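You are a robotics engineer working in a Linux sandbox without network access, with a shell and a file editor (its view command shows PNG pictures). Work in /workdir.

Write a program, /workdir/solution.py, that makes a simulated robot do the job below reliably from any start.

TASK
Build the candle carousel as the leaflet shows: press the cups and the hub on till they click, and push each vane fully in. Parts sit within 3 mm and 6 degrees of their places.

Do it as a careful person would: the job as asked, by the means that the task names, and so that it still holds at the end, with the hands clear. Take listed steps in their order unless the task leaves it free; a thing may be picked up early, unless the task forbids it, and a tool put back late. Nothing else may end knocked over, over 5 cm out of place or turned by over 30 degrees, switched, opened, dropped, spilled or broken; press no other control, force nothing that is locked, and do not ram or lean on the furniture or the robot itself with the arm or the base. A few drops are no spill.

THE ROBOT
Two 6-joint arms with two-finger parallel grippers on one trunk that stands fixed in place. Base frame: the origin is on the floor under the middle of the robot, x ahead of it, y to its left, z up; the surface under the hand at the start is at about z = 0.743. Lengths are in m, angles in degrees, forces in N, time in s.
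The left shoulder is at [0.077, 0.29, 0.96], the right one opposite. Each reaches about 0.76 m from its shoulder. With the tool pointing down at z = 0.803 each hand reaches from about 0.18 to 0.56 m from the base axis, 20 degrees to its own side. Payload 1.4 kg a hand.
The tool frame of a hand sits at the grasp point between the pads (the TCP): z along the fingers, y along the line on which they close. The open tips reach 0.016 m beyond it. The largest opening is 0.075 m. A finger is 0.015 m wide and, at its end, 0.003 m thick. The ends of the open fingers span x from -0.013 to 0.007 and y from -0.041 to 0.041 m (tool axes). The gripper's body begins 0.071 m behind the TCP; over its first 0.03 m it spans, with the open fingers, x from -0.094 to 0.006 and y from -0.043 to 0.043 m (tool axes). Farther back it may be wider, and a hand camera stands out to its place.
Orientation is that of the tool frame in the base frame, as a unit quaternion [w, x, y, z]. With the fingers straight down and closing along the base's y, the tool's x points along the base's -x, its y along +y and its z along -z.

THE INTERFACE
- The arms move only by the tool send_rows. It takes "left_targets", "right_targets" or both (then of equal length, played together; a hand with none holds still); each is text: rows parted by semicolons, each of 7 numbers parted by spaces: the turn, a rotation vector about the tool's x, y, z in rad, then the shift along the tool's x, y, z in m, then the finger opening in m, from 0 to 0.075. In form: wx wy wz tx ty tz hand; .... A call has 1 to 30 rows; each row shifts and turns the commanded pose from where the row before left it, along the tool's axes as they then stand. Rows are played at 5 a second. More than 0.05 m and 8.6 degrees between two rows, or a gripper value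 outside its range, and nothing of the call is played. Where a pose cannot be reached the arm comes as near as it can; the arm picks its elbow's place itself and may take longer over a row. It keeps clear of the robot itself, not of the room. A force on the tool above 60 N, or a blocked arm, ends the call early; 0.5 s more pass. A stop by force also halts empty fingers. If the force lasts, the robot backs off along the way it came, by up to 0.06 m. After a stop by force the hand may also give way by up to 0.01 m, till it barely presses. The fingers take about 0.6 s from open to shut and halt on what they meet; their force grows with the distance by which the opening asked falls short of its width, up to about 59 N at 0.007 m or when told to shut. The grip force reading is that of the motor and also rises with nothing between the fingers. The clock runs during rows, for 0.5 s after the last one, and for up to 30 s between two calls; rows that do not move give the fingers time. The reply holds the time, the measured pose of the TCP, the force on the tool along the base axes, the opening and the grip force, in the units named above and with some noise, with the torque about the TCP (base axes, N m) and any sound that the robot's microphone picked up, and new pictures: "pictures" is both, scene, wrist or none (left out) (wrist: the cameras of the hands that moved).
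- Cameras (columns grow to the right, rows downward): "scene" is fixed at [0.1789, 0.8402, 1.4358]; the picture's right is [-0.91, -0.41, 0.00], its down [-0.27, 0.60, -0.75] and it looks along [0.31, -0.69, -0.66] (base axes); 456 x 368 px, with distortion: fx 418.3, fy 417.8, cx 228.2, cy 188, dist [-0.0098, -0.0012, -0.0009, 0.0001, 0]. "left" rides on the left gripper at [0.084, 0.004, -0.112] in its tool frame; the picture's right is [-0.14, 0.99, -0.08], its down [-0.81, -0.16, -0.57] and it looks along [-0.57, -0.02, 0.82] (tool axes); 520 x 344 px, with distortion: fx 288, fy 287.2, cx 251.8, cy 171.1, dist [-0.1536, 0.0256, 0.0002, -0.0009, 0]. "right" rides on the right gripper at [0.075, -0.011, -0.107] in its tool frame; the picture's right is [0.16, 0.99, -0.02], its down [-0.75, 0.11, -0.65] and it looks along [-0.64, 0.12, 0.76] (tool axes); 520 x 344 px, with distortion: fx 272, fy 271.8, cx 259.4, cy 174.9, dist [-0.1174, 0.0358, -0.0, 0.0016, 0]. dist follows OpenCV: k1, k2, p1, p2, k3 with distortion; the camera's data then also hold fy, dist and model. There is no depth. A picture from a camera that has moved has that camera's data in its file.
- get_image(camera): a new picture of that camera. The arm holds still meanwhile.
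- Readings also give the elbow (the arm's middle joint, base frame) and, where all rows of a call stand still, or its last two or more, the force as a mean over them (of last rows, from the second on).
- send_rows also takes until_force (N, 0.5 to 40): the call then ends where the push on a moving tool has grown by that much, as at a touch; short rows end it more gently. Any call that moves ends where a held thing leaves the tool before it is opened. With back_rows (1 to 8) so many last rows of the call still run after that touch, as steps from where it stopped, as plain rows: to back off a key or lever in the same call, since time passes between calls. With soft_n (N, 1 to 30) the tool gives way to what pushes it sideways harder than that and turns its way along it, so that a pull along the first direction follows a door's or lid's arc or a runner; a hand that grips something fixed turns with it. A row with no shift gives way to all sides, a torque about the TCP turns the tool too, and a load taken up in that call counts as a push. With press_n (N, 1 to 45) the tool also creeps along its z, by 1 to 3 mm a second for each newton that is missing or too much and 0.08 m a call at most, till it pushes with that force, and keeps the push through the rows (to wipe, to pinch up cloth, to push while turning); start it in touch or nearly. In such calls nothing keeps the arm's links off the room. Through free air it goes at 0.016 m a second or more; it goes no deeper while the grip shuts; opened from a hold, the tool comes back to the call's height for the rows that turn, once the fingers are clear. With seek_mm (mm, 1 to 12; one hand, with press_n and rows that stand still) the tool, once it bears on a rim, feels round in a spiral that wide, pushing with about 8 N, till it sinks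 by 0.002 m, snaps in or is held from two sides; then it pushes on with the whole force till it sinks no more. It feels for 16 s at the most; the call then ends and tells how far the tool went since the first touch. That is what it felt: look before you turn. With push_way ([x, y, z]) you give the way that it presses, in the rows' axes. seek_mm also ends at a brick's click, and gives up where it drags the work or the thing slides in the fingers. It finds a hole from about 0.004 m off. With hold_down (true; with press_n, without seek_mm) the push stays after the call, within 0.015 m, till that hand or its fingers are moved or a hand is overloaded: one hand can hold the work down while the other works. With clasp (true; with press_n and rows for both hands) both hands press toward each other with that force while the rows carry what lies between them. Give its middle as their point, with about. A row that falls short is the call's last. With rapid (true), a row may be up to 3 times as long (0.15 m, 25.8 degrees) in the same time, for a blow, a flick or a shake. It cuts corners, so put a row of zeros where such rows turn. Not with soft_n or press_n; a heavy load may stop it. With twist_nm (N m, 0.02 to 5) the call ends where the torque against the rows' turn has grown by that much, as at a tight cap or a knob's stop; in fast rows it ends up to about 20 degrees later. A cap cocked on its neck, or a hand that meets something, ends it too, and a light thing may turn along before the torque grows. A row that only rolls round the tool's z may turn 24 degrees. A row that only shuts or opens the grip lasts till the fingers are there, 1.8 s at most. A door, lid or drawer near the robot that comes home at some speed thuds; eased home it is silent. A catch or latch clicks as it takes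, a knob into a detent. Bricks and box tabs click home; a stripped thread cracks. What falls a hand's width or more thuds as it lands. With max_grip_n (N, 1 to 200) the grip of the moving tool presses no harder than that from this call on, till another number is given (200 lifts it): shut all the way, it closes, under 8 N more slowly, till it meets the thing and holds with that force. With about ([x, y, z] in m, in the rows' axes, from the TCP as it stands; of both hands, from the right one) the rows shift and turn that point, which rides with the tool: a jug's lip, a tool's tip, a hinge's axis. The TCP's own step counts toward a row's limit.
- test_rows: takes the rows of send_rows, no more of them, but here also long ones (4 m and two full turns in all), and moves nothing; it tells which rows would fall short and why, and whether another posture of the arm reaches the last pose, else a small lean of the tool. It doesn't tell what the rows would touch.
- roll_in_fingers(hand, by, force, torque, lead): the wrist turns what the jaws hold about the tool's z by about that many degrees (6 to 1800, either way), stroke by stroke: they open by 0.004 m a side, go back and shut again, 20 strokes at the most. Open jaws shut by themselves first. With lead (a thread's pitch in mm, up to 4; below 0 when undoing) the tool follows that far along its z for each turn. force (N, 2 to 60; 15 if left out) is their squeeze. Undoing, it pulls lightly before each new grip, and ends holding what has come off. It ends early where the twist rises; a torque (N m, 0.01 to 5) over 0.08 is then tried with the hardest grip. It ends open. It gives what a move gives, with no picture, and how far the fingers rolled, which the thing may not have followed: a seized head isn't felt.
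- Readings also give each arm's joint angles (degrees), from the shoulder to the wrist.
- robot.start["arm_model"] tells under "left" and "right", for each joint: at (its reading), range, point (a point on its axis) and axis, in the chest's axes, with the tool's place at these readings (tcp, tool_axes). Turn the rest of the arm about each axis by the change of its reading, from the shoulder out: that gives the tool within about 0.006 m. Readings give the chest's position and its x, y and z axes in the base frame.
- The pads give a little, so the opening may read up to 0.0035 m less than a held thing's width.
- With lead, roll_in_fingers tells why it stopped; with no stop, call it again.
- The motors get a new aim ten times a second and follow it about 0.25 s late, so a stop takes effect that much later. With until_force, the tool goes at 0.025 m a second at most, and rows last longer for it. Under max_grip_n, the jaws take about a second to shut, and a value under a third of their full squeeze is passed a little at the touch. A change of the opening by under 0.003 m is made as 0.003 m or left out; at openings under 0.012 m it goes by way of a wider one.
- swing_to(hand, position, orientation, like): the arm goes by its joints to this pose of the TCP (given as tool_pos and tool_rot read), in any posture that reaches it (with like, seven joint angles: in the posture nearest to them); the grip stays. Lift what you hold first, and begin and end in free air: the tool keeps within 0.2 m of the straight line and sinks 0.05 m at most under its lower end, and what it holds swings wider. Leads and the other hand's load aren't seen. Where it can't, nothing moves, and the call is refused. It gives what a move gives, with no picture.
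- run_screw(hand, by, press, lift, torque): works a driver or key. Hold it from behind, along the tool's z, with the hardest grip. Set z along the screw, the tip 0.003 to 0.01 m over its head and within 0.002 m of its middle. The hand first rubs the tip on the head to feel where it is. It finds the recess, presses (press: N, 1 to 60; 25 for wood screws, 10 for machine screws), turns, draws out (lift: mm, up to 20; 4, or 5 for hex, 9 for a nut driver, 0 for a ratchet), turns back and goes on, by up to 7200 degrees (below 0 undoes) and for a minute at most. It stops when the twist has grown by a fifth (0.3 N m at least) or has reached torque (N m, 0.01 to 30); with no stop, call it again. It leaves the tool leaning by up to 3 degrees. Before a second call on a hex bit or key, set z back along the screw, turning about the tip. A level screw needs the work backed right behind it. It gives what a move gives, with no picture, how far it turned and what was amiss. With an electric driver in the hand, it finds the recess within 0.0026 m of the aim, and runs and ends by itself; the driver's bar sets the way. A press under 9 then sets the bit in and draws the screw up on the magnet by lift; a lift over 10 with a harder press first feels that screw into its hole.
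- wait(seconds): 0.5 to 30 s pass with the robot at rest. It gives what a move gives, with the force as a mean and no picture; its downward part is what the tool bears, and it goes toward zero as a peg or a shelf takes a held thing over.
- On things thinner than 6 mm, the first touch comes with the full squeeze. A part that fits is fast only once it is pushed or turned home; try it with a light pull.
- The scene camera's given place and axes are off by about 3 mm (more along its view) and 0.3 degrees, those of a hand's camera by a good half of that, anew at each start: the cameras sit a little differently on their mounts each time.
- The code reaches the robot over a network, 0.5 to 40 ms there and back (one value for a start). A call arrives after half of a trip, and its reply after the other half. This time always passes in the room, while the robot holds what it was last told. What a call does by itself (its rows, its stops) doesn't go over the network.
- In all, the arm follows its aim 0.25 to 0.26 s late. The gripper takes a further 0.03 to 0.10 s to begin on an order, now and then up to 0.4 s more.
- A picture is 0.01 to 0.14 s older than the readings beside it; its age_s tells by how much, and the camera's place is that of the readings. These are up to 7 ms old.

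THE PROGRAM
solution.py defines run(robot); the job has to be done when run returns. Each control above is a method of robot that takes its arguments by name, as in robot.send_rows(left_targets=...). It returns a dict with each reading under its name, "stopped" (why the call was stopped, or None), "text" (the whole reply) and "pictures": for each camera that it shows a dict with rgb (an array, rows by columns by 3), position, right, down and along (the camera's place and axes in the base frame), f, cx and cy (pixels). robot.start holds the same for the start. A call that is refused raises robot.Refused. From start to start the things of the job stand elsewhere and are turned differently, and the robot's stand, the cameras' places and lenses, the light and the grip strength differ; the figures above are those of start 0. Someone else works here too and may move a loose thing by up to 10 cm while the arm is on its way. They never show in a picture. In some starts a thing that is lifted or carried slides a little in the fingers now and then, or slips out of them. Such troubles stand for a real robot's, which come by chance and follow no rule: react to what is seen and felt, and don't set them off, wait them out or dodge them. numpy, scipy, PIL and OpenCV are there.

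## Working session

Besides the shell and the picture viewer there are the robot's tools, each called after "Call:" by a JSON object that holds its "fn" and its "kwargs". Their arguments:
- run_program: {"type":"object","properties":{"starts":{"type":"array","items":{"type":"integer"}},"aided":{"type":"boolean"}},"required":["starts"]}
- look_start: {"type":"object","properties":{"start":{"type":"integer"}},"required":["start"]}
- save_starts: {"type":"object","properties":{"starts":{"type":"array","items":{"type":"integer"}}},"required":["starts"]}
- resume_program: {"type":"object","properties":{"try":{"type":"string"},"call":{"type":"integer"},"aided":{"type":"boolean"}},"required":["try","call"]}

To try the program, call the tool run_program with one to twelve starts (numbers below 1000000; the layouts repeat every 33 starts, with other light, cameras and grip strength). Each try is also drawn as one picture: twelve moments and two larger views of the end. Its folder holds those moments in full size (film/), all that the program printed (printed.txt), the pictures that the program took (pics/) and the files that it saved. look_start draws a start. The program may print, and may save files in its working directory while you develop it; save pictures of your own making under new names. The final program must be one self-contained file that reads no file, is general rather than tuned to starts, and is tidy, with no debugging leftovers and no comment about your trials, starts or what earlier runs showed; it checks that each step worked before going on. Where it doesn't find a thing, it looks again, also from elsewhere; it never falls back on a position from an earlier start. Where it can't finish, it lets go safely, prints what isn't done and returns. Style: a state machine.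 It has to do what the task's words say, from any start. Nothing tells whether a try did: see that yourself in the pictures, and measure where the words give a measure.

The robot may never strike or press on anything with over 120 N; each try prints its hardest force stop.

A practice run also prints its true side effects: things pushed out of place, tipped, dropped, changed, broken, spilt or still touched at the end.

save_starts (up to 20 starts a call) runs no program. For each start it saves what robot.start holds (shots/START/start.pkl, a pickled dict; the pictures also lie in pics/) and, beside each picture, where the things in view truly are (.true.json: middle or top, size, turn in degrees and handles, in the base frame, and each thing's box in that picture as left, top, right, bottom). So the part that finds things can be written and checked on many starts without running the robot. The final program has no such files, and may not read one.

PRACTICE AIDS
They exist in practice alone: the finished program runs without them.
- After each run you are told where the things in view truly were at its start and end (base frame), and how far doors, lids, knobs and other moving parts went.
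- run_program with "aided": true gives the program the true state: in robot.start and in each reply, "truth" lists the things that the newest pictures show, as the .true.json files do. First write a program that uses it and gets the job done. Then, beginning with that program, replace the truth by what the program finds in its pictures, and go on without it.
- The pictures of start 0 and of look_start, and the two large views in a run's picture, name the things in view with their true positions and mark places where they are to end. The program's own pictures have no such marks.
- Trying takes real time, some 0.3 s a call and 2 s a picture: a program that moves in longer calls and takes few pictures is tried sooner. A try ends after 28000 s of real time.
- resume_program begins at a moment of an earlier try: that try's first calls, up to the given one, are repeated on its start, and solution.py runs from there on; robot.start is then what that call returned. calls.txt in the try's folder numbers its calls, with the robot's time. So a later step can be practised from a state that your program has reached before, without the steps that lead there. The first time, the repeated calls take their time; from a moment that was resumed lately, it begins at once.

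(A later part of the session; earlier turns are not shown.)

Call:
{"fn": "run_program", "kwargs": {"starts": [312,313,314,315,316,318,319,320,321,323,324,345], "aided": true}}

```text
start 312: the simulator could not run this start; take another

start 313: the program ran to its end; ended at 2450 s after 1779 calls; force stops 0; side effects: none; picture: runs/077_start313/film.png
truly, at the start (base frame, m): carousel foot middle [0.512, 0.044, 0.783], turned -74.0 degrees; carousel spindle middle [0.502, -0.157, 0.852], turned 101.0 degrees; little fir middle [0.5, -0.322, 0.777], turned -44.0 degrees; little fir middle [0.346, 0.253, 0.777], turned -111.0 degrees; little fir middle [0.305, 0.492, 0.777], turned 63.0 degrees; red candle middle [0.309, 0.031, 0.78], turned 38.0 degrees; red candle middle [0.278, 0.283, 0.78], turned 135.0 degrees; red candle middle [0.387, -0.07, 0.78], turned -98.0 degrees; red candle middle [0.34, -0.271, 0.78], turned -139.0 degrees; fan vane middle [0.444, 0.427, 0.761], turned -88.0 degrees; fan vane middle [0.508, 0.429, 0.761], turned -88.0 degrees; fan vane middle [0.572, 0.431, 0.761], turned -88.0 degrees; fan vane middle [0.448, 0.3, 0.761], turned -88.0 degrees; fan vane middle [0.512, 0.302, 0.761], turned -88.0 degrees; fan vane middle [0.576, 0.304, 0.761], turned -88.0 degrees; candle cup middle [0.355, -0.029, 0.759], turned 123.0 degrees
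truly, at the end (base frame, m): carousel foot middle [0.428, -0.042, 0.783], turned -55.0 degrees; carousel spindle middle [0.428, -0.042, 0.877], turned 73.0 degrees; little fir middle [0.396, -0.073, 0.811], turned -31.0 degrees; little fir middle [0.471, -0.055, 0.811], turned 121.0 degrees; little fir middle [0.418, 0.002, 0.811], turned -99.0 degrees; red candle middle [0.444, 0.051, 0.813], turned 59.0 degrees; red candle middle [0.521, -0.058, 0.813], turned 79.0 degrees; red candle middle [0.412, -0.135, 0.813], turned -107.0 degrees; red candle middle [0.335, -0.026, 0.813], turned -89.0 degrees; fan vane middle [0.428, -0.112, 0.982], turned -90.0 degrees; fan vane middle [0.368, -0.077, 0.982], turned -150.0 degrees; fan vane middle [0.368, -0.007, 0.982], turned 150.0 degrees; fan vane middle [0.428, 0.028, 0.982], turned 90.0 degrees; fan vane middle [0.488, -0.007, 0.982], turned 30.0 degrees; fan vane middle [0.489, -0.077, 0.982], turned -30.0 degrees; candle cup middle [0.521, -0.058, 0.778], turned 50.0 degrees
A cup is fitted.
A cup is fitted.
A cup is fitted.
A cup is fitted.
A candle is fitted.
A candle is fitted.
A candle is fitted.
A candle is fitted.
Setback in 'lift': stopped in row 7 (right hand): the held thing left the tool; the commanded pose is now the measured one
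A spindle is fitted.
A fir is fitted.
A fir is fitted.
A fir is fitted.
A hub is fitted.
A vane is fitted.
A vane is fitted.
A vane is fitted.
A vane is fitted.
A vane is fitted.
A vane is fitted.
The carousel is built.

start 314: the program ran to its end; ended at 2283 s after 1668 calls; force stops 0; side effects: none; picture: runs/077_start314/film.png
truly, at the start (base frame, m): carousel foot middle [0.477, 0.002, 0.779], turned -92.0 degrees; carousel spindle middle [0.645, -0.402, 0.842], turned -85.0 degrees; little fir middle [0.296, 0.054, 0.773], turned 40.0 degrees; little fir middle [0.307, 0.355, 0.773], turned 33.0 degrees; little fir middle [0.396, -0.395, 0.773], turned 23.0 degrees; red candle middle [0.681, -0.017, 0.776], turned -124.0 degrees; red candle middle [0.582, -0.217, 0.776], turned 105.0 degrees; red candle middle [0.562, -0.165, 0.776], turned 61.0 degrees; red candle middle [0.449, 0.34, 0.776], turned 42.0 degrees; fan vane middle [0.518, 0.33, 0.76], turned -92.0 degrees; fan vane middle [0.579, 0.327, 0.76], turned -92.0 degrees; fan vane middle [0.64, 0.325, 0.76], turned -92.0 degrees; fan vane middle [0.513, 0.206, 0.76], turned -92.0 degrees; fan vane middle [0.574, 0.203, 0.76], turned -92.0 degrees; fan vane middle [0.635, 0.201, 0.76], turned -92.0 degrees; candle cup middle [0.422, -0.193, 0.757], turned -130.0 degrees
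truly, at the end (base frame, m): carousel foot middle [0.405, -0.05, 0.779], turned -54.0 degrees; carousel spindle middle [0.405, -0.05, 0.865], turned -86.0 degrees; little fir middle [0.423, -0.013, 0.805], turned 27.0 degrees; little fir middle [0.428, -0.084, 0.805], turned -7.0 degrees; little fir middle [0.364, -0.053, 0.805], turned 15.0 degrees; red candle middle [0.418, 0.036, 0.807], turned -132.0 degrees; red candle middle [0.32, -0.037, 0.807], turned 142.0 degrees; red candle middle [0.392, -0.135, 0.807], turned 67.0 degrees; red candle middle [0.49, -0.063, 0.807], turned 2.0 degrees; fan vane middle [0.453, -0.091, 0.961], turned -41.0 degrees; fan vane middle [0.345, -0.071, 0.961], turned -161.0 degrees; fan vane middle [0.356, -0.009, 0.961], turned 139.0 degrees; fan vane middle [0.416, 0.013, 0.961], turned 79.0 degrees; fan vane middle [0.465, -0.029, 0.961], turned 19.0 degrees; candle cup middle [0.392, -0.135, 0.774], turned -125.0 degrees; candle cup middle [0.319, -0.037, 0.774], turned 130.0 degrees
A cup is fitted.
A cup is fitted.
A cup is fitted.
A cup is fitted.
A candle is fitted.
A candle is fitted.
A candle is fitted.
A candle is fitted.
A spindle is fitted.
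A fir is fitted.
A fir is fitted.
A fir is fitted.
A hub is fitted.
A vane is fitted.
A vane is fitted.
A vane is fitted.
A vane is fitted.
A vane is fitted.
Setback in 'align': left hand out of reach, approached as far as the arm can
A vane is fitted.
The carousel is built.

start 315: the program ran to its end; ended at 1845 s after 1403 calls; force stops 0; side effects: none; picture: runs/077_start315/film.png
truly, at the start (base frame, m): carousel foot middle [0.481, 0.013, 0.786], turned -92.0 degrees; carousel spindle middle [0.594, -0.219, 0.856], turned 16.0 degrees; little fir middle [0.703, 0.346, 0.78], turned 11.0 degrees; little fir middle [0.506, 0.535, 0.78], turned 153.0 degrees; little fir middle [0.449, 0.525, 0.78], turned 88.0 degrees; red candle middle [0.641, -0.12, 0.783], turned -82.0 degrees; red candle middle [0.41, -0.335, 0.783], turned 120.0 degrees; red candle middle [0.575, -0.108, 0.783], turned -149.0 degrees; red candle middle [0.304, -0.081, 0.783], turned -155.0 degrees; fan vane middle [0.468, 0.382, 0.762], turned -92.0 degrees; fan vane middle [0.536, 0.379, 0.762], turned -92.0 degrees; fan vane middle [0.603, 0.376, 0.762], turned -92.0 degrees; fan vane middle [0.463, 0.251, 0.762], turned -92.0 degrees; fan vane middle [0.53, 0.248, 0.762], turned -92.0 degrees; fan vane middle [0.597, 0.246, 0.762], turned -92.0 degrees; candle cup middle [0.34, 0.15, 0.761], turned 63.0 degrees
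truly, at the end (base frame, m): carousel foot middle [0.441, -0.049, 0.786], turned -146.0 degrees; carousel spindle middle [0.441, -0.048, 0.882], turned 125.0 degrees; little fir middle [0.479, -0.022, 0.815], turned -105.0 degrees; little fir middle [0.445, -0.094, 0.815], turned -173.0 degrees; little fir middle [0.399, -0.029, 0.815], turned 62.0 degrees; red candle middle [0.536, -0.068, 0.817], turned -79.0 degrees; red candle middle [0.346, -0.03, 0.817], turned -129.0 degrees; red candle middle [0.422, -0.143, 0.817], turned 177.0 degrees; fan vane middle [0.468, 0.382, 0.762], turned -92.0 degrees; fan vane middle [0.281, -0.143, 0.748], turned 107.0 degrees; fan vane middle [0.603, 0.376, 0.762], turned -92.0 degrees; fan vane middle [0.485, 0.007, 0.99], turned 51.0 degrees; fan vane middle [0.414, 0.022, 0.989], turned 111.0 degrees; fan vane middle [0.371, -0.038, 0.99], turned 171.0 degrees; candle cup middle [0.536, -0.068, 0.781], turned -115.0 degrees; candle cup middle [0.422, -0.143, 0.781], turned 60.0 degrees
A cup is fitted.
A cup is fitted.
A cup is fitted.
A cup is fitted.
A candle is fitted.
A candle is fitted.
A candle is fitted.
A candle is fitted.
A spindle is fitted.
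A fir is fitted.
A fir is fitted.
A fir is fitted.
A hub is fitted.
A vane is fitted.
A vane is fitted.
A vane is fitted.
Setback in 'sight': a foot is not where it was
Setback in 'search': no free way for the left arm
Setback in 'search': no free way for the left arm
Setback in 'search': no free way for the left arm
Setback in 'search': no free way for the left arm
Setback in 'search': no free way for the left arm
Setback in 'search': no free way for the left arm
Setback in 'search': no free way for the left arm
Setback in 'search': no free way for the left arm
Setback in 'search': no free way for the left arm
Setback in 'search': no free way for the left arm
Setback in 'search': no free way for the left arm
Setback in 'search': no free way for the left arm
Setback in 'finish': no free way for the left arm
Not done: 3 x vane not fitted, a vane is not fully home.

start 316: the program ran to its end; ended at 2104 s after 1601 calls; force stops 0; side effects: none; picture: runs/077_start316/film.png
truly, at the start (base frame, m): carousel foot middle [0.429, -0.055, 0.778], turned -83.0 degrees; carousel spindle middle [0.583, -0.283, 0.841], turned -73.0 degrees; little fir middle [0.338, 0.229, 0.773], turned -162.0 degrees; little fir middle [0.434, -0.242, 0.773], turned 56.0 degrees; little fir middle [0.263, 0.351, 0.773], turned -114.0 degrees; red candle middle [0.391, 0.454, 0.776], turned -154.0 degrees; red candle middle [0.293, 0.08, 0.776], turned -99.0 degrees; red candle middle [0.284, -0.108, 0.776], turned -162.0 degrees; red candle middle [0.27, -0.392, 0.776], turned -95.0 degrees; fan vane middle [0.438, 0.298, 0.758], turned -88.0 degrees; fan vane middle [0.5, 0.3, 0.758], turned -88.0 degrees; fan vane middle [0.562, 0.303, 0.758], turned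 -88.0 degrees; fan vane middle [0.443, 0.176, 0.758], turned -88.0 degrees; fan vane middle [0.504, 0.178, 0.758], turned -88.0 degrees; fan vane middle [0.566, 0.181, 0.758], turned -88.0 degrees; candle cup middle [0.366, -0.277, 0.756], turned 135.0 degrees
truly, at the end (base frame, m): carousel foot middle [0.402, -0.098, 0.778], turned -62.0 degrees; carousel spindle middle [0.402, -0.097, 0.864], turned 138.0 degrees; little fir middle [0.429, -0.067, 0.804], turned -24.0 degrees; little fir middle [0.361, -0.089, 0.804], turned -98.0 degrees; little fir middle [0.415, -0.136, 0.804], turned -45.0 degrees; red candle middle [0.32, -0.073, 0.806], turned 128.0 degrees; red candle middle [0.377, -0.179, 0.806], turned -144.0 degrees; red candle middle [0.427, -0.016, 0.806], turned -150.0 degrees; red candle middle [0.484, -0.122, 0.806], turned -21.0 degrees; fan vane middle [0.368, -0.044, 0.959], turned 123.0 degrees; fan vane middle [0.339, -0.101, 0.959], turned -177.0 degrees; fan vane middle [0.373, -0.154, 0.959], turned -117.0 degrees; fan vane middle [0.431, -0.041, 0.959], turned 63.0 degrees; fan vane middle [0.465, -0.094, 0.959], turned 3.0 degrees; fan vane middle [0.436, -0.151, 0.959], turned -57.0 degrees; candle cup middle [0.427, -0.015, 0.774], turned 133.0 degrees
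A cup is fitted.
A cup is fitted.
A cup is fitted.
A cup is fitted.
A candle is fitted.
A candle is fitted.
A candle is fitted.
A candle is fitted.
A spindle is fitted.
A fir is fitted.
A fir is fitted.
A fir is fitted.
A hub is fitted.
A vane is fitted.
A vane is fitted.
A vane is fitted.
A vane is fitted.
A vane is fitted.
A vane is fitted.
The carousel is built.

start 318: the program ran to its end; ended at 2221 s after 1666 calls; force stops 1, the hardest at 60 N; side effects: none; picture: runs/077_start318/film.png
truly, at the start (base frame, m): carousel foot middle [0.42, 0.016, 0.783], turned -90.0 degrees; carousel spindle middle [0.593, -0.227, 0.845], turned 44.0 degrees; little fir middle [0.259, 0.009, 0.777], turned -123.0 degrees; little fir middle [0.361, 0.526, 0.777], turned -62.0 degrees; little fir middle [0.3, 0.331, 0.777], turned 108.0 degrees; red candle middle [0.319, 0.405, 0.78], turned 12.0 degrees; red candle middle [0.637, 0.1, 0.78], turned 26.0 degrees; red candle middle [0.286, 0.102, 0.78], turned -2.0 degrees; red candle middle [0.354, -0.157, 0.78], turned -169.0 degrees; fan vane middle [0.421, 0.38, 0.764], turned -82.0 degrees; fan vane middle [0.485, 0.389, 0.764], turned -82.0 degrees; fan vane middle [0.549, 0.398, 0.764], turned -82.0 degrees; fan vane middle [0.44, 0.246, 0.764], turned -82.0 degrees; fan vane middle [0.504, 0.255, 0.764], turned -82.0 degrees; fan vane middle [0.568, 0.264, 0.764], turned -82.0 degrees; candle cup middle [0.406, -0.186, 0.761], turned 175.0 degrees
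truly, at the end (base frame, m): carousel foot middle [0.428, -0.051, 0.783], turned -56.0 degrees; carousel spindle middle [0.428, -0.051, 0.868], turned 56.0 degrees; little fir middle [0.391, -0.068, 0.808], turned -174.0 degrees; little fir middle [0.431, -0.01, 0.808], turned -167.0 degrees; little fir middle [0.462, -0.074, 0.808], turned -139.0 degrees; red candle middle [0.444, 0.033, 0.81], turned -41.0 degrees; red candle middle [0.512, -0.067, 0.81], turned 0.0 degrees; red candle middle [0.343, -0.035, 0.81], turned -149.0 degrees; fan vane middle [0.371, -0.078, 0.963], turned -155.0 degrees; fan vane middle [0.423, -0.114, 0.963], turned -95.0 degrees; fan vane middle [0.376, -0.015, 0.963], turned 145.0 degrees; fan vane middle [0.433, 0.013, 0.963], turned 85.0 degrees; fan vane middle [0.485, -0.023, 0.963], turned 25.0 degrees; fan vane middle [0.48, -0.086, 0.963], turned -35.0 degrees; candle cup middle [0.344, -0.034, 0.778], turned -150.0 degrees; candle cup middle [0.444, 0.034, 0.778], turned -33.0 degrees
truly, parts that move: mailer left inner wall turns from 90 (shut) to 0 (open) degrees: 0 at the start, 0 to 0 on the way, 0 at the end
A cup is fitted.
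A cup is fitted.
A cup is fitted.
Setback in 'press': stopped in row 3 (right hand): the force on the tool passed its limit at 60 N (the readings are from after the stop); the commanded pose is now the measured one
A cup is fitted.
A candle is fitted.
A candle is fitted.
A candle is fitted.
A candle is fitted.
A spindle is fitted.
A fir is fitted.
A fir is fitted.
A fir is fitted.
A hub is fitted.
A vane is fitted.
A vane is fitted.
A vane is fitted.
A vane is fitted.
A vane is fitted.
A vane is fitted.
The carousel is built.

start 319: the program ran to its end; ended at 2426 s after 1758 calls; force stops 0; side effects: none; picture: runs/077_start319/film.png
truly, at the start (base frame, m): carousel foot middle [0.463, 0.013, 0.777], turned -113.0 degrees; carousel spindle middle [0.569, -0.214, 0.841], turned -4.0 degrees; little fir middle [0.389, 0.589, 0.771], turned -143.0 degrees; little fir middle [0.401, -0.386, 0.771], turned 135.0 degrees; little fir middle [0.383, 0.424, 0.771], turned -124.0 degrees; red candle middle [0.294, 0.029, 0.774], turned 88.0 degrees; red candle middle [0.309, 0.366, 0.774], turned 180.0 degrees; red candle middle [0.602, -0.119, 0.774], turned -43.0 degrees; red candle middle [0.388, -0.322, 0.774], turned -70.0 degrees; fan vane middle [0.507, 0.452, 0.757], turned -108.0 degrees; fan vane middle [0.57, 0.431, 0.757], turned -108.0 degrees; fan vane middle [0.632, 0.41, 0.757], turned -108.0 degrees; fan vane middle [0.465, 0.323, 0.757], turned -108.0 degrees; fan vane middle [0.527, 0.303, 0.757], turned -108.0 degrees; fan vane middle [0.589, 0.282, 0.757], turned -108.0 degrees; candle cup middle [0.345, -0.122, 0.754], turned -152.0 degrees
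truly, at the end (base frame, m): carousel foot middle [0.437, -0.015, 0.777], turned 126.0 degrees; carousel spindle middle [0.437, -0.015, 0.864], turned -70.0 degrees; little fir middle [0.445, 0.026, 0.803], turned 41.0 degrees; little fir middle [0.398, -0.03, 0.803], turned 141.0 degrees; little fir middle [0.469, -0.042, 0.803], turned 30.0 degrees; red candle middle [0.423, -0.102, 0.805], turned 63.0 degrees; red candle middle [0.451, 0.071, 0.805], turned 110.0 degrees; red candle middle [0.524, -0.029, 0.805], turned -22.0 degrees; red candle middle [0.351, -0.001, 0.805], turned -20.0 degrees; fan vane middle [0.393, -0.063, 0.962], turned -133.0 degrees; fan vane middle [0.374, -0.001, 0.962], turned 167.0 degrees; fan vane middle [0.456, -0.078, 0.962], turned -73.0 degrees; fan vane middle [0.501, -0.03, 0.962], turned -13.0 degrees; fan vane middle [0.482, 0.032, 0.962], turned 47.0 degrees; fan vane middle [0.418, 0.047, 0.962], turned 107.0 degrees; candle cup middle [0.35, -0.001, 0.772], turned 124.0 degrees
A cup is fitted.
A cup is fitted.
A cup is fitted.
A cup is fitted.
A candle is fitted.
A candle is fitted.
A candle is fitted.
A candle is fitted.
A spindle is fitted.
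A fir is fitted.
A fir is fitted.
A fir is fitted.
A hub is fitted.
A vane is fitted.
A vane is fitted.
A vane is fitted.
A vane is fitted.
A vane is fitted.
A vane is fitted.
The carousel is built.

start 320: the program ran to its end; ended at 2546 s after 1829 calls; force stops 2, the hardest at 65 N; side effects: none; picture: runs/077_start320/film.png
truly, at the start (base frame, m): carousel foot middle [0.549, 0.023, 0.777], turned -88.0 degrees; carousel spindle middle [0.629, -0.233, 0.843], turned -159.0 degrees; little fir middle [0.453, 0.531, 0.771], turned -173.0 degrees; little fir middle [0.355, -0.147, 0.771], turned 169.0 degrees; little fir middle [0.418, 0.415, 0.771], turned 157.0 degrees; red candle middle [0.737, 0.007, 0.774], turned -28.0 degrees; red candle middle [0.457, -0.151, 0.774], turned 21.0 degrees; red candle middle [0.356, -0.219, 0.774], turned 82.0 degrees; red candle middle [0.402, 0.563, 0.774], turned 90.0 degrees; fan vane middle [0.545, 0.37, 0.756], turned -82.0 degrees; fan vane middle [0.603, 0.378, 0.756], turned -82.0 degrees; fan vane middle [0.661, 0.386, 0.756], turned -82.0 degrees; fan vane middle [0.562, 0.243, 0.756], turned -82.0 degrees; fan vane middle [0.62, 0.251, 0.756], turned -82.0 degrees; fan vane middle [0.678, 0.258, 0.756], turned -82.0 degrees; candle cup middle [0.335, 0.043, 0.754], turned 174.0 degrees
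truly, at the end (base frame, m): carousel foot middle [0.381, -0.011, 0.777], turned -133.0 degrees; carousel spindle middle [0.381, -0.01, 0.867], turned -22.0 degrees; little fir middle [0.365, -0.05, 0.804], turned -159.0 degrees; little fir middle [0.424, -0.004, 0.804], turned -61.0 degrees; little fir middle [0.354, 0.024, 0.804], turned 107.0 degrees; red candle middle [0.471, -0.007, 0.806], turned -26.0 degrees; red candle middle [0.378, 0.08, 0.806], turned 53.0 degrees; red candle middle [0.385, -0.101, 0.806], turned 100.0 degrees; red candle middle [0.291, -0.014, 0.806], turned 2.0 degrees; fan vane middle [0.37, 0.056, 0.968], turned 99.0 degrees; fan vane middle [0.318, 0.013, 0.968], turned 159.0 degrees; fan vane middle [0.33, -0.053, 0.968], turned -141.0 degrees; fan vane middle [0.444, -0.034, 0.968], turned -21.0 degrees; fan vane middle [0.392, -0.076, 0.968], turned -81.0 degrees; fan vane middle [0.433, 0.032, 0.968], turned 39.0 degrees; candle cup middle [0.385, -0.101, 0.772], turned 159.0 degrees
Setback in 'approach': a foot is not where it was
Setback in 'press': stopped in row 3 (left hand): the force on the tool passed its limit at 62 N (the readings are from after the stop); the commanded pose is now the measured one
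A cup is fitted.
Setback in 'press': stopped in row 8 (right hand): the force on the tool passed its limit at 65 N (the readings are from after the stop); the commanded pose is now the measured one
A cup is fitted.
A cup is fitted.
A cup is fitted.
A candle is fitted.
A candle is fitted.
A candle is fitted.
A candle is fitted.
A spindle is fitted.
A fir is fitted.
A fir is fitted.
A fir is fitted.
A hub is fitted.
A vane is fitted.
A vane is fitted.
A vane is fitted.
A vane is fitted.
A vane is fitted.
The vane did not go home; trying again.
A vane is fitted.
The carousel is built.

start 321: the program ran to its end; ended at 2454 s after 1758 calls; force stops 0; side effects: none; picture: runs/077_start321/film.png
truly, at the start (base frame, m): carousel foot middle [0.468, 0.055, 0.785], turned -106.0 degrees; carousel spindle middle [0.555, -0.146, 0.849], turned -175.0 degrees; little fir middle [0.637, -0.092, 0.779], turned -94.0 degrees; little fir middle [0.293, 0.491, 0.779], turned 111.0 degrees; little fir middle [0.447, -0.366, 0.779], turned -131.0 degrees; red candle middle [0.609, 0.186, 0.782], turned -6.0 degrees; red candle middle [0.38, -0.071, 0.782], turned 35.0 degrees; red candle middle [0.531, 0.537, 0.782], turned 18.0 degrees; red candle middle [0.367, 0.32, 0.782], turned 6.0 degrees; fan vane middle [0.466, 0.388, 0.765], turned -80.0 degrees; fan vane middle [0.527, 0.399, 0.765], turned -80.0 degrees; fan vane middle [0.588, 0.41, 0.765], turned -80.0 degrees; fan vane middle [0.489, 0.259, 0.765], turned -80.0 degrees; fan vane middle [0.55, 0.27, 0.765], turned -80.0 degrees; fan vane middle [0.611, 0.281, 0.765], turned -80.0 degrees; candle cup middle [0.321, 0.076, 0.762], turned -140.0 degrees
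truly, at the end (base frame, m): carousel foot middle [0.445, -0.058, 0.785], turned -148.0 degrees; carousel spindle middle [0.445, -0.058, 0.873], turned 27.0 degrees; little fir middle [0.402, -0.056, 0.811], turned -171.0 degrees; little fir middle [0.464, -0.096, 0.811], turned 170.0 degrees; little fir middle [0.468, -0.022, 0.811], turned 94.0 degrees; red candle middle [0.358, -0.038, 0.813], turned -33.0 degrees; red candle middle [0.425, -0.145, 0.813], turned 24.0 degrees; red candle middle [0.465, 0.029, 0.813], turned -41.0 degrees; red candle middle [0.532, -0.079, 0.813], turned -82.0 degrees; fan vane middle [0.384, -0.084, 0.972], turned -157.0 degrees; fan vane middle [0.437, -0.123, 0.972], turned -97.0 degrees; fan vane middle [0.392, -0.019, 0.972], turned 143.0 degrees; fan vane middle [0.453, 0.007, 0.972], turned 83.0 degrees; fan vane middle [0.506, -0.032, 0.972], turned 23.0 degrees; fan vane middle [0.498, -0.097, 0.972], turned -37.0 degrees; candle cup middle [0.465, 0.029, 0.78], turned -44.0 degrees
Setback in 'review': a spindle is not where it was
A cup is fitted.
A cup is fitted.
A cup is fitted.
A cup is fitted.
A candle is fitted.
A candle is fitted.
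A candle is fitted.
A candle is fitted.
A spindle is fitted.
A fir is fitted.
A fir is fitted.
A fir is fitted.
A hub is fitted.
A vane is fitted.
A vane is fitted.
A vane is fitted.
A vane is fitted.
A vane is fitted.
A vane is fitted.
The carousel is built.

start 323: the program ran to its end; ended at 3702 s after 2565 calls; force stops 0; side effects: none; picture: runs/077_start323/film.png
truly, at the start (base frame, m): carousel foot middle [0.639, 0.017, 0.779], turned -87.0 degrees; carousel spindle middle [0.724, -0.241, 0.85], turned 138.0 degrees; little fir middle [0.434, -0.096, 0.773], turned -75.0 degrees; little fir middle [0.479, -0.364, 0.773], turned -34.0 degrees; little fir middle [0.463, 0.365, 0.773], turned 165.0 degrees; red candle middle [0.574, -0.204, 0.776], turned -113.0 degrees; red candle middle [0.42, 0.017, 0.776], turned -113.0 degrees; red candle middle [0.435, -0.163, 0.776], turned -140.0 degrees; red candle middle [0.529, -0.172, 0.776], turned -60.0 degrees; fan vane middle [0.623, 0.402, 0.755], turned -113.0 degrees; fan vane middle [0.678, 0.38, 0.755], turned -113.0 degrees; fan vane middle [0.732, 0.357, 0.755], turned -113.0 degrees; fan vane middle [0.574, 0.285, 0.755], turned -113.0 degrees; fan vane middle [0.629, 0.263, 0.755], turned -113.0 degrees; fan vane middle [0.683, 0.24, 0.755], turned -113.0 degrees; candle cup middle [0.502, -0.091, 0.755], turned -120.0 degrees
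truly, at the end (base frame, m): carousel foot middle [0.477, -0.027, 0.779], turned 134.0 degrees; carousel spindle middle [0.477, -0.027, 0.876], turned 158.0 degrees; little fir middle [0.506, -0.063, 0.809], turned 118.0 degrees; little fir middle [0.431, -0.034, 0.809], turned 36.0 degrees; little fir middle [0.494, 0.016, 0.809], turned 66.0 degrees; red candle middle [0.479, 0.07, 0.811], turned -84.0 degrees; red candle middle [0.38, -0.025, 0.811], turned -119.0 degrees; red candle middle [0.475, -0.124, 0.811], turned -125.0 degrees; red candle middle [0.574, -0.029, 0.811], turned -48.0 degrees; fan vane middle [0.449, -0.094, 0.984], turned -113.0 degrees; fan vane middle [0.405, -0.036, 0.984], turned -172.0 degrees; fan vane middle [0.433, 0.03, 0.984], turned 128.0 degrees; fan vane middle [0.549, -0.017, 0.984], turned 8.0 degrees; fan vane middle [0.504, 0.04, 0.984], turned 67.0 degrees; fan vane middle [0.521, -0.084, 0.984], turned -52.0 degrees; candle cup middle [0.475, -0.124, 0.774], turned 143.0 degrees
Setback in 'carry': a cup is not where it was
A cup is fitted.
A cup is fitted.
A cup is fitted.
A cup is fitted.
A candle is fitted.
A candle is fitted.
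A candle is fitted.
A candle is fitted.
A spindle is fitted.
A fir is fitted.
A fir is fitted.
A fir is fitted.
A hub is fitted.
A vane is fitted.
A vane is fitted.
A vane is fitted.
A vane is fitted.
Setback in 'review': a vane is not where it was
Setback in 'review': a vane is not where it was
A vane is fitted.
Setback in 'lift': stopped in row 6 (left hand): the held thing left the tool; the commanded pose is now the measured one
A vane is fitted.
The carousel is built.

start 324: the program crashed; ended at 3609 s after 2440 calls; force stops 1, the hardest at 60 N; side effects: none; picture: runs/077_start324/film.png
truly, at the start (base frame, m): carousel foot middle [0.531, 0.126, 0.768], turned -90.0 degrees; carousel spindle middle [0.637, -0.147, 0.83], turned 92.0 degrees; little fir middle [0.45, -0.056, 0.762], turned 137.0 degrees; little fir middle [0.441, -0.159, 0.762], turned 82.0 degrees; little fir middle [0.329, 0.15, 0.762], turned 50.0 degrees; red candle middle [0.379, -0.15, 0.765], turned -79.0 degrees; red candle middle [0.476, -0.378, 0.765], turned 12.0 degrees; red candle middle [0.399, 0.537, 0.765], turned -78.0 degrees; red candle middle [0.424, 0.436, 0.765], turned -52.0 degrees; fan vane middle [0.498, 0.476, 0.748], turned -84.0 degrees; fan vane middle [0.556, 0.482, 0.748], turned -84.0 degrees; fan vane middle [0.614, 0.488, 0.748], turned -84.0 degrees; fan vane middle [0.511, 0.356, 0.748], turned -84.0 degrees; fan vane middle [0.569, 0.362, 0.748], turned -84.0 degrees; fan vane middle [0.627, 0.368, 0.748], turned -84.0 degrees; candle cup middle [0.372, 0.064, 0.745], turned 16.0 degrees
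truly, at the end (base frame, m): carousel foot middle [0.447, 0.069, 0.768], turned 151.0 degrees; carousel spindle middle [0.447, 0.069, 0.853], turned 76.0 degrees; little fir middle [0.419, 0.039, 0.793], turned 67.0 degrees; little fir middle [0.436, 0.108, 0.793], turned 51.0 degrees; little fir middle [0.487, 0.059, 0.793], turned -55.0 degrees; red candle middle [0.365, 0.045, 0.795], turned -61.0 degrees; red candle middle [0.471, -0.014, 0.795], turned 60.0 degrees; red candle middle [0.53, 0.092, 0.795], turned -136.0 degrees; red candle middle [0.424, 0.151, 0.795], turned -96.0 degrees; fan vane middle [0.383, 0.052, 0.949], turned -165.0 degrees; fan vane middle [0.43, 0.007, 0.949], turned -105.0 degrees; fan vane middle [0.401, 0.116, 0.949], turned 135.0 degrees; fan vane middle [0.512, 0.086, 0.949], turned 15.0 degrees; fan vane middle [0.464, 0.131, 0.949], turned 75.0 degrees; fan vane middle [0.495, 0.02, 0.948], turned -45.0 degrees; candle cup middle [0.471, -0.014, 0.763], turned -62.0 degrees
andle is fitted.
A spindle is fitted.
A fir is fitted.
A fir is fitted.
A fir is fitted.
A hub is fitted.
A vane is fitted.
A vane is fitted.
A vane is fitted.
A vane is fitted.
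A vane is fitted.
A vane is fitted.
Setback in 'audit': a foot is not where it was
Traceback (most recent call last):
  File "solution.py", line 2508, in run
    Builder(robot).run()
    ~~~~~~~~~~~~~~~~~~^^
  File "solution.py", line 2006, in run
    state = state()
  File "solution.py", line 2561, in g
    n = f(self); x = ''
  File "solution.py", line 2054, in search
    if bench.find_foot(overview) if part is bench.foot else bench.trace(part.kind, overview):
       ~~~~~~~~~~~~~~~^^^^^^^^^^
  File "solution.py", line 1453, in find_foot
    for found in find_standing("foot", 1, overview, self.table, self.scale, self.resting(self.foot.family())):
                 ~~~~~~~~~~~~~^^^^^^^^^^^^^^^^^^^^^^^^^^^^^^^^^^^^^^^^^^^^^^^^^^^^^^^^^^^^^^^^^^^^^^^^^^^^^^^
  File "solution.py", line 1230, in find_standing
    guesses = (Part(kind, at, scale or 1.0) for at in overview.guesses(kind, floor, scale or 1.0))
                                                      ~~~~~~~~~~~~~~~~^^^^^^^^^^^^^^^^^^^^^^^^^^^
  File "solution.py", line 1152, in guesses
    votes = {"foot": lambda: np.max([circle(radius, 14, 1.5) for radius in range(102, 124, 3)], 0),
  File "solution.py", line 1152, in <lambda>
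    votes = {"foot": lambda: np.max([circle(radius, 14, 1.5) for radius in range(102, 124, 3)], 0),
                                     ~~~~~~^^^^^^^^^^^^^^^^^
  File "solution.py", line 1134, in circle
    return self.outline_votes(turned((radius, 0)) * MM * scale, floor + height * MM * scale, blur)
           ~~~~~~~~~~~~~~~~~~^^^^^^^^^^^^^^^^^^^^^^^^^^^^^^^^^^^^^^^^^^^^^^^^^^^^^^^^^^^^^^^^^^^^^
  File "solution.py", line 1129, in outline_votes
    return signal.fftconvolve(self.level(height)[0], kernel, "same").real
                              ~~~~~~~~~~^^^^^^^^
  File "solution.py", line 1119, in level
    return self.levels[height][0], *self.levels[height][1:].real
           ~~~~~~~~~~~~~~~~~~~^^^
TypeError: 'float' object is not subscriptable

start 345: the simulator could not run this start; take another
```

```bash
cd /workdir
ls -d runs/07[67]*; for s in 312 345; do ls runs/07?_start$s | head -5; tail -5 runs/07?_start$s/dev.txt | cut -c1-200; done; echo; grep -n -B32 -A6 "foot is not where" runs/077_start315/dev.txt | cut -c1-170; echo;  grep -B14 -A4 "foot is not where" runs/077_start324/dev.txt | cut -c1-170
```

```text
runs/077_start312
runs/077_start313
runs/077_start314
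runs/077_start315
runs/077_start316
runs/077_start318
runs/077_start319
runs/077_start320
runs/077_start321
runs/077_start323
runs/077_start324
runs/077_start345
dev.txt
pics
printed.txt
solution.py
state_1009.pkl
  audit t3778 c2712 [ 9.2  5.7 11.3  5.5  8.8  4. ][  53.3  173.3   -6.7  -66.7 -126.7  113.3]
choose t3778 c2712 PRODS r-7 l53+r-127
  prod t3816 c2735 
   scene
      true vanes t3816  -128:6.8 -68:5.9 -9:9.1 52:6.8 112:3.8 171:10.2
dev.txt
pics
printed.txt
solution.py
state_1042.pkl
      fit likeness [670] foot 0.15 [ 0.5 -0.6  0.2] [-0.8 -0.5  0. ]
      fit likeness [672] vane 0.34 [0.1 0.  0.4] [ 0.4  0.1 -0.5]
      turn hub -0.8
  audit t4286 c2871 [9.7 9.5 9.3 9.7][ -30.2  149.8  -90.2 -150.2]
choose t4286 c2871 PRODS r-150 r-90

760-      fit confirm [] hub 0.00 [0. 0. 0.] [ 0. -0.  0.]
761-      fit confirm [296] hub 0.76 [-2.  -0.9  1. ] [-0. -0.  0.]
762-      fit confirm [296, 297] hub 0.74 [-0.1  0.2  0.2] [-0. -0. -0.]
763-  approach t1682 c1289 miss [-0.2  0.   0.5]
764-  twirl t1686 c1291 
765-  release t1690 c1294 
766-   scene
767-      true vanes t1690  51:0.5 111:5.1 172:0.8
768-      turn hub 0.4
769-  audit t1726 c1315 [6.2 2.1 2.5][111.8 171.8  51.8]
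770-choose t1726 c1315 JOB carry left vane [538.7 433.2 764. ] -> [431.5 -61.2 992.5] pitch 0 cost -0.3
771-      fit confirm [304] vane 0.80 [-0.8  0.1 -0.3] [0.  0.  0.1]
772-      fit confirm [304, 305] vane 0.80 [-0.5 -1.6 -0.7] [ 0.   0.  -0.2]
773-      fit confirm [304, 305, 306] vane 0.80 [-0.3 -0.3 -0.2] [0. 0. 0.]
774-  approach t1750 c1330 miss [-0.5  0.6  5.7]
775-  grasp t1752 c1331 width 46.2 of 46.4
776-  lift t1755 c1333 
777-      fit check_hold [307] vane 0.49 [-1.1  1.9  0.7] [1.4 0.9 0.3]
778-      fit check_hold [307] vane 0.49 [-1.   2.3  0.6] [1.5 0.7 0.2]
779-      fit check_hold [307] vane 0.50 [ -1.2   5.4 -21.5] [-12.3   1.9   0.7]
780-      fit check_hold [307] vane 0.46 [-0.6  4.3 22.3] [14.7 -0.2 -0.2]
781-      fit check_hold [307] vane 0.36 [ 2.6  6.6 -4.4] [-2.3  0.5 -1. ]
782-      fit check_hold [307] vane 0.35 [ 5.1 14.5 20.7] [20.4 -3.8 -1.4]
783-  carry t1762 c1336 hold [-1.1  1.  -4.3] [-1.1 -1.3 -0.1]
784-      fit check_hold [308] vane 0.62 [ 0.4 -0.9 -0.8] [-0.8  0.1 -0.6]
785-      fit check_hold [308] vane 0.62 [ 0.4 -1.1 -0.9] [-0.9  0.1 -0.8]
786-      fit check_hold [308] vane 0.59 [ 12.6  -6.5 -18.7] [-8.8  7.6 -8.4]
787-      fit check_hold [308] vane 0.65 [-8.2  7.6 16.3] [ 6.3 -6.2  6.1]
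788-      fit check_hold [308] vane 0.46 [-7.3  0.9 10.6] [-1.1  0.6 -2. ]
789-      fit check_hold [308] vane 0.40 [-9.6 20.4 29.3] [ 13.1 -11.4  12.2]
790-      turn hub 124.2
791-      fit sight [308] hub 0.00 [0. 0. 0.] [ 0. -0.  0.]
792:## Setback in 'sight': a foot is not where it was
793-  recover t1766 c1341 
794-## Setback in 'search': no free way for the left arm
795-  recover t1774 c1346 
796-## Setback in 'search': no free way for the left arm
797-  recover t1781 c1351 
798-## Setback in 'search': no free way for the left arm

choose t3500 c2376 PRODS r-45
  prod t3515 c2385 
   scene
      true vanes t3515  -165:4.7 -105:1.8 -45:3.5 15:4.1 75:2.1 135:5.5
      fit likeness [546] foot 0.18 [ 0.1 -0.4 -0.2] [-0.6 -0.3  0. ]
      turn hub 0.3
  audit t3548 c2406 [6.  5.  3.1 7.6 5.7 3.1][-164.6  -44.6 -104.6  135.4   15.4   75.4]
choose t3548 c2406 PRODS l135
  prod t3567 c2414 
   scene
      true vanes t3567  -165:3.9 -105:1.9 -46:6.2 15:4.9 75:2.0 134:3.5
      fit likeness [553] foot 0.13 [ 0.  -0.5 -0.4] [-0.6 -0.   0. ]
      fit likeness [554] foot 0.20 [ 0.4 -0.3 -0.2] [-0.6 -0.3 -0.1]
      turn hub -0.3
## Setback in 'audit': a foot is not where it was
  recover t3600 c2436 
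```

```bash
cd /workdir; cat src/f_find.py | sed -n 1,150p; sed -n '/^def likeness/,$p' src/c_parts.py
```

```text
# ---------------------------------------------------------------------------
# Finding parts: pictures are laid onto levels above the table, where only
# the colours and edges that truly lie at that height agree between them.
# ---------------------------------------------------------------------------

CELL = 2 * MM
RAIL_HEIGHT = 14 * MM
RAILS = np.array([23, 83]) * MM


class Overview:
    def __init__(self, views, low=(0.14, -0.66), high=(0.86, 0.74)):
        self.views, self.low = views, np.array(low)
        self.coarse = np.ceil((np.array(high) - low) / (4 * CELL)).astype(int)
        self.levels = {}

    def level(self, height):
        """Edges (their direction doubled, as complex numbers) at a height, and how red, green and brassy it is there."""
        if height not in self.levels:
            cells = (np.moveaxis(np.indices(self.coarse), 0, -1) * 4 + 1.5) * CELL + self.low
            points = np.dstack([cells, np.full(self.coarse, height)])
            sums, total = 0, 0.3
            for view in self.views:
                near = np.minimum(0.4 / length(points - view.eye), 1) ** 3 * unit(view.eye - points)[..., 2]
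                sight = cv2.resize(np.dstack([view.project(points), near]).astype(np.float32), None, fx=4, fy=4)
                colour = sample(view.colour, sight[..., :2])
                weight = sight[..., 2] * (sample(view.free, sight[..., :2]) > 7)
                down, across = np.gradient(colour, axis=(0, 1))
                edges = ((down + 1j * across) ** 2).sum(2)
                sums = sums + weight * np.array([edges / (abs(edges) + 60), np.clip(redness(colour) / 0.15 - 2.2, 0, 1),
                                                 np.clip(greenness(colour) / 0.1 - 0.5, 0, 1), np.clip(yellowness(colour) / 0.12 - 1, 0, 1)])
                total = total + weight
            self.levels[height] = sums / total
        return self.levels[height][0], *self.levels[height][1:].real

    def outline_votes(self, corners, height, blur=0.6):
        """How well a flat outline lies on edges, for each place of its origin."""
        half = int(length(corners).max() / CELL + 3 * blur) + 2
        kernel = np.zeros((2 * half + 1,) * 2, complex)
        for a, b in zip(corners, np.roll(corners, -1, 0)):
            cells = np.round(half - np.linspace(a, b, 100)[:, :2] / CELL).astype(int)
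            np.add.at(kernel, tuple(cells.T), -np.exp(-2j * heading(b - a)) * length(b - a))
        kernel = ndimage.gaussian_filter(kernel / abs(kernel).sum(), blur)
        return signal.fftconvolve(self.level(height)[0], kernel, "same").real

    def guesses(self, kind, floor, scale, lying=False):
        """Places at which a part of this kind may stand or lie at this height, the likeliest first."""
        def circle(radius, height, blur=0.6):
            return self.outline_votes(turned((radius, 0)) * MM * scale, floor + height * MM * scale, blur)

        def colour(channel, *heights):
            votes = [ndimage.gaussian_filter(self.level(floor + height * MM * scale)[channel], 2.5) for height in heights]
            return np.min(votes, 0)

        yaws = None
        if kind == "vane":
            outline = np.array([(x, y, 0) for x, y in (TAB + BLADE)[::2] + (TAB + BLADE)[::-2]]) * MM * scale
            turns = np.arange(0, 360, 5) * DEG
            votes = np.array([self.outline_votes(carry(turn(EZ, a), outline), floor + 4 * MM, 0.9) for a in turns], np.float32)
            votes, yaws, floor = votes.max(0), turns[votes.argmax(0)], floor + 2 * MM
        elif lying:
            votes = {"cup": lambda: circle(16, 14, 1.2) * colour(3, 14) * 1.5,
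                     "candle": lambda: ndimage.gaussian_filter(colour(1, 9), 7) * 2,
                     "fir": lambda: ndimage.gaussian_filter(colour(2, 12), 4),
                     "hub": lambda: colour(1, 36)}[kind]()
        else:
            votes = {"foot": lambda: np.max([circle(radius, 14, 1.5) for radius in range(102, 124, 3)], 0),
                     "cup": lambda: (circle(18, 14) + circle(10, 28)) * colour(3, 14) / 2,
                     "spindle": lambda: circle(62, 8),
                     "candle": lambda: colour(1, 14, 28, 42),
                     "fir": lambda: colour(2, 28, 42),
                     "hub": lambda: colour(1, 42) - 0.5 * colour(1, 8)}[kind]()
        peaks = np.argwhere((votes == ndimage.maximum_filter(votes, 15)) & (votes > 0.08))
        return [pose([*(self.low + peak * CELL), floor], EZ * (0 if yaws is None else yaws[tuple(peak)]))
                for peak in peaks[np.argsort(-votes[tuple(peaks.T)])]]


def find_turn(part, views, others=()):
    """Turn the foot, spindle or hub about its axis so that its studs, pegs or faces lie as the pictures show."""
    if part.kind == "hub":
        tries = [Part("hub", part.pose @ turn(EZ, a * DEG), part.scale) for a in (0, 15, 30, -15)]
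        scores = [fit({hub: freedoms((2, 2, 1), (0, 0, 5))}, views, others)[0] for hub in tries]
        part.pose = tries[np.argmax(scores)].pose
    elif part.kind in ("foot", "spindle"):
        pins = (STUDS if part.kind == "foot" else PEGS) + (0, 0, 4)
        turns = np.arange(-180 / len(pins), 180 / len(pins)) * DEG
        points = part.point([carry(turn(EZ, a), pins * MM) for a in turns]).reshape(-1, 3)
        votes = np.zeros(len(turns))
        for view in views:
            pixels = view.project(points)
            seen = sample(view.free, pixels) > 5
            for other in others:
                seen &= ~other.hides(points, view.eye)
            brass = np.where(seen, yellowness(sample(view.colour, pixels)), 1.0).reshape(len(turns), -1).T.ravel()
            brass = ndimage.white_tophat(brass, 15 if part.kind == "foot" else 25, mode="wrap")
            votes += (np.minimum(brass, 0.2).reshape(len(pins), -1).T * seen.reshape(len(turns), -1)).sum(1)
        part.pose = part.pose @ turn(EZ, turns[ndimage.gaussian_filter1d(votes, 1.5, mode="wrap").argmax()])


def likeness(kind, at, scale, views, others=()):
    """How well the pictures show a part of this kind in about this pose, from 0 to 1."""
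    return fit({Part(kind, at, scale): freedoms((1, 1, 1), (1, 1, 1))}, views, others)[0]


def turn_by_rider(part, seat, views, others):
    """Turn the part so that the seat comes under the rider that shows best on its circle. Tells whether one showed."""
    radius = length((seat.pose[:3, 3] - part.place)[:2])
    circle = part.pose @ turn(EZ, np.arange(0, 2 * np.pi, 12 * MM / radius)) @ inverse(part.pose) @ seat.pose
    riders = [Part(seat.kind, at, part.scale) for at in circle]
    scores = [fit({rider: freedoms((1, 4, 1), axes=rider.pose[:3, :3])}, views, others)[0] for rider in riders]
    if max(scores) > 0.42:
        angle = heading(riders[np.argmax(scores)].place - part.place) - heading(seat.pose[:3, 3] - part.place)
        part.pose = part.pose @ turn(EZ, wrap(angle, 2 * np.pi / FITTINGS[seat.kind].count))
    return max(scores) > 0.42


def follow_turn(part, views, others):
    """Find the turn of a part that carries others; their places tell its like sides apart."""
    others = [other for other in others if other not in part.family()]
    seats = [seat for seat in part.seats if len(FITTINGS[seat.kind].places) > 1]
    taken = np.array([seat.part is not None for seat in seats])
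    if part.kind == "hub" or not taken.any() or not turn_by_rider(part, seats[0], views, [part, *others]):
        find_turn(part, views, others)
    if 0 < taken.sum() < len(seats):
        shown = np.array([likeness(seat.kind, seat.pose, part.scale, views, [part, *others]) for seat in seats])
        merits = [np.roll(taken, k) @ np.maximum(shown, 0.3) + 0.15 * (k == 0) for k in range(len(seats))]
        part.pose = part.pose @ turn(EZ, np.argmax(merits) * 2 * np.pi / len(seats))


def nearest_views(views, place, count=7):
    seeing = [view for view in views if sample(view.free, view.project(place + ring([0, 2, 4], 0.01))).max() > 8]
    return sorted(seeing, key=lambda view: length(view.eye - place))[:count]


def overlap(part, others):
    tree = cKDTree(part.skin()[::5, :2])
    return any((tree.query(other.skin()[::9, :2], distance_upper_bound=3 * MM)[0] < 1).mean() > 0.3
               or (cKDTree(other.skin()[::3, :2]).query(part.middle()[:2])[0] < 4 * MM) for other in others)


def find_standing(kind, count, overview, floor, scale, known):
    """Up to count parts of a kind that stand at this height, apart from the known things."""
    found = []
    doubt = freedoms((6, 6, 7), growth=0.04) if scale is None else freedoms((2, 2, 1.5), (0, 0, 2 * (kind == "vane")))
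    guesses = (Part(kind, at, scale or 1.0) for at in overview.guesses(kind, floor, scale or 1.0))
    for part in itertools.islice((part for part in guesses if not overlap(part, known)), count + 4):
        views = nearest_views(overview.views, part.middle())
        if kind != "hub":
```

```bash
cd /workdir; ls -l --time-style=+%H:%M runs/077_start{312,345,323,324,313}/dev.txt; for s in 312 345; do echo == $s; tail -8 runs/077_start$s/printed.txt | cut -c1-150; grep "true vanes\|PRODS\|JOB.*vane\|JOB.*twirl.*hub\|Setback" runs/077_start$s/dev.txt | sed 's/      true vanes/ /; s/choose t[0-9]* c[0-9]* //; s/\[.*\]//; s/pitch.*//' | paste -sd' ' | sed 's/ PRODS/\nP/g; s/ JOB/\nJ/g' | cut -c1-150 | head -48; done
```

```text
-rw-r--r-- 1 agent agent 74268 18:38 runs/077_start312/dev.txt
-rw-r--r-- 1 agent agent 63754 18:04 runs/077_start313/dev.txt
-rw-r--r-- 1 agent agent 69441 18:28 runs/077_start323/dev.txt
-rw-r--r-- 1 agent agent 62632 18:21 runs/077_start324/dev.txt
-rw-r--r-- 1 agent agent 77511 18:38 runs/077_start345/dev.txt
== 312
The vane did not go home; trying again.
The vane did not go home; trying again.
The vane did not go home; trying again.
Setback in 'align': right hand out of reach, approached as far as the arm can
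A vane is fitted.
A vane is fitted.
A vane is fitted.
A vane is fitted.
JOB carry left vane     t1284  153:3.7
J carry left vane     t1377  -148:3.5 152:10.0
P l152   t1426  -149:7.5 151:4.6
J rake left vane  
J twirl right hub  turn 45    t1515  -166:9.0 -106:14.0
P r-106 r-166   t1571  -167:3.5 -107:7.0
P r-107   t1616  -167:7.6 -107:3.8
J carry left vane   ## Setback in 'align': left hand out of reach, approached as far as the arm can ## Setback in 'back_out': left hand out of reach, 
J carry right vane  
J carry right vane   ## Setback in 'align': right hand out of reach, approached as far as the arm can
J carry right vane     t2090  -109:1.6 -50:14.0 10:14.9
P r-49 l11   t2149 hub -112:3.0 -52:10.1 8:11.4
P r-52 r8   t2201 hub -112:3.9 -52:8.7 8:4.4
P r-52   t2247 hub -112:5.2 -53:4.5 7:8.3
J carry left vane     t2340  -173:6.1 -112:7.1 -53:9.3 8:10.6
P l8+r-172 r-52   t2418 hub -113:7.4 -53:4.5 8:6.4
P l8+r-172   t2479  -176:7.4 -116:7.5 -56:9.8 4:9.3
P r-56 l-176+r4   t2548 hub -177:8.2 -117:9.4 -57:9.5 3:6.4
J carry left vane     t2640  -176:10.5 -116:8.4 -56:9.7 4:10.1 124:2.9
P r-56 l4+r-176   t2710  -180:4.9 -120:8.4 -60:8.7 0:11.5 120:9.7
P l121+r-59 l1+r-119   t2792  -121:2.2 -61:9.0 -1:6.8 119:9.7 179:10.5
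P l119+r-61 l-1+r179   t2872  -126:4.5 -65:10.0 -6:11.7 115:9.6 174:7.5
J rake left vane  
J twirl right hub  turn 75    t2971 hub -174:15.9 -114:15.2 -53:5.8 6:13.4 67:15.2
J carry left vane     t3070  -174:16.0 -114:15.3 -53:7.1 6:14.3 66:15.5 127:1.2
P l7+r-173 l67+r-113   t3153  -173:12.7 -113:6.8 -53:8.6 7:10.0 67:12.9 127:3.1
P r-52 l8+r-172 l68+r-112   t3242  -175:10.2 -114:7.7 -54:3.4 6:9.8 65:8.3 126:5.4
P l6+r-174 l66+r-114   t3324  -175:10.0 -115:7.2 -55:5.2 5:9.9 65:6.5 125:6.8
P l125 l5+r-175 l65+r-115   t3421  -177:10.3 -117:3.9 -56:6.7 3:9.3 63:3.9 124:3.1
P l-176+r4   t3481  -177:6.3 -117:9.0 -58:7.1 3:6.2 63:9.5 122:4.1
P l63+r-117 l-177+r3   t3562  -179:7.2 -120:9.9 -59:8.6 1:7.1 61:9.8 121:5.0
P r-59 l61+r-119 l-179+r1   t3651  -122:10.8 -62:3.5 -2:6.9 58:10.2 118:7.5 179:7.5
P l119 l59+r-121 l-1+r179   t3745  -127:7.0 -67:4.3 -7:9.6 53:8.3 113:3.3 173:4.9
P r-7 l53+r-127   t3816  -128:6.8 -68:5.9 -9:9.1 52:6.8 112:3.8 171:10.2
== 345
Setback in 'approach': a vane is not where it was
A vane is fitted.
Setback in 'audit': a vane is not where it was
Setback in 'audit': a vane is not where it was
Setback in 'grasp': the fingers closed to 0 mm, which does not suit the vane
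Setback in 'lift': stopped in row 4 (left hand): the held thing left the tool; the commanded pose is now the measured one
Setback in 'carry': stopped in row 9 (right hand): the held thing left the tool; the commanded pose is now the measured one
A vane is fitted.
## Setback in 'press': stopped in row 3 (right hand): the force on the tool passed its limit at 60 N (the readings are from after the stop); the comma
J carry left vane     t1410  -155:0.7
J twirl right hub  turn 15    t1456  -141:2.4
J carry left vane     t1551  -139:3.7 161:6.7
P l160   t1602  -139:3.7 160:3.8
P l160   t1648  -140:4.5 160:3.8
J rake left vane  
J twirl right hub  turn 45    t1734  -156:10.2 -96:5.8
P r-156   t1781  -157:4.0 -98:7.0
J carry left vane     t1877  -158:10.3 -97:8.0 142:2.6
P r-158   t1920  -158:3.6 -98:8.2 142:6.2
J twirl right hub  turn 45    t1969  -174:12.9 -114:11.1 -53:8.6
P r-173 r-113   t2026  -173:8.9 -113:4.4 -54:9.4
P r-173 r-113   t2082  -174:5.8 -113:4.4 -54:9.4
J carry left vane     t2175  -175:9.7 -115:10.0 -55:9.1 125:0.7
P r-175 r-115   t2231  -175:8.6 -115:4.6 -55:8.6 125:2.9
P r-175 r-115   t2288  -175:7.1 -115:2.9 -55:9.2 125:3.7
P l-175   t2340  -175:3.5 -115:7.1 -55:9.5 125:3.9
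J twirl right hub  turn 75    t2385  -161:4.8 -101:12.9 -41:15.6 19:10.4
J carry left vane     t2484  -161:7.4 -101:13.5 -41:15.5 19:9.7 139:3.2
P r-101 r-41   t2542  -162:8.0 -102:9.3 -41:9.1 18:9.7 139:9.6
P r-101 l139+r-41   t2612  -163:8.3 -103:9.3 -42:6.8 17:9.5 137:6.7
P r-103 l137+r-43   t2681  -163:8.4 -103:7.1 -42:3.8 17:9.3 137:4.1
J rake left vane  
J twirl right hub  turn 60    t2777  -163:11.0 -103:8.4 -43:14.8 17:12.8 77:10.3
J carry left vane   ## Setback in 'align': left hand out of reach, approached as far as the arm can
J twirl right hub  turn -52    t2909  -2:10.4 178:9.4 ## Setback in 'audit': a vane is not where it was
J carry right vane   ## Setback in 'approach': a vane is not where it was
J carry right vane  
J carry right vane     t3318  -120:6.2 0:10.4 180:9.4 ## Setback in 'audit': a vane is not where it was
P l1+r-179 r-119   t3455  -179:2.4 -119:3.5 1:1.4
J twirl right hub  turn -15    t3507  -134:8.5 -14:2.4 166:3.7 ## Setback in 'audit': a vane is not where it was
P r-134   t3618  -135:3.5 -15:2.9 165:3.9
J twirl right hub  turn -15    t3668  -150:6.7 -30:3.9 150:5.3
P r-150   t3718  -150:7.5 -30:3.9 150:5.3
J carry right vane   ## Setback in 'grasp': the fingers closed to 0 mm, which does not suit the vane
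J carry left vane   ## Setback in 'lift': stopped in row 4 (left hand): the held thing left the tool; the commanded pose is now the measured one
J carry right vane   ## Setback in 'carry': stopped in row 9 (right hand): the held thing left the tool; the commanded pose is now the measured one
J carry right vane     t4202  -150:11.1 -90:3.4 -30:7.6 150:7.5
P r-150   t4251  -151:8.0 -91:7.0 -31:7.2 149:8.9
P r-150 r-90
```

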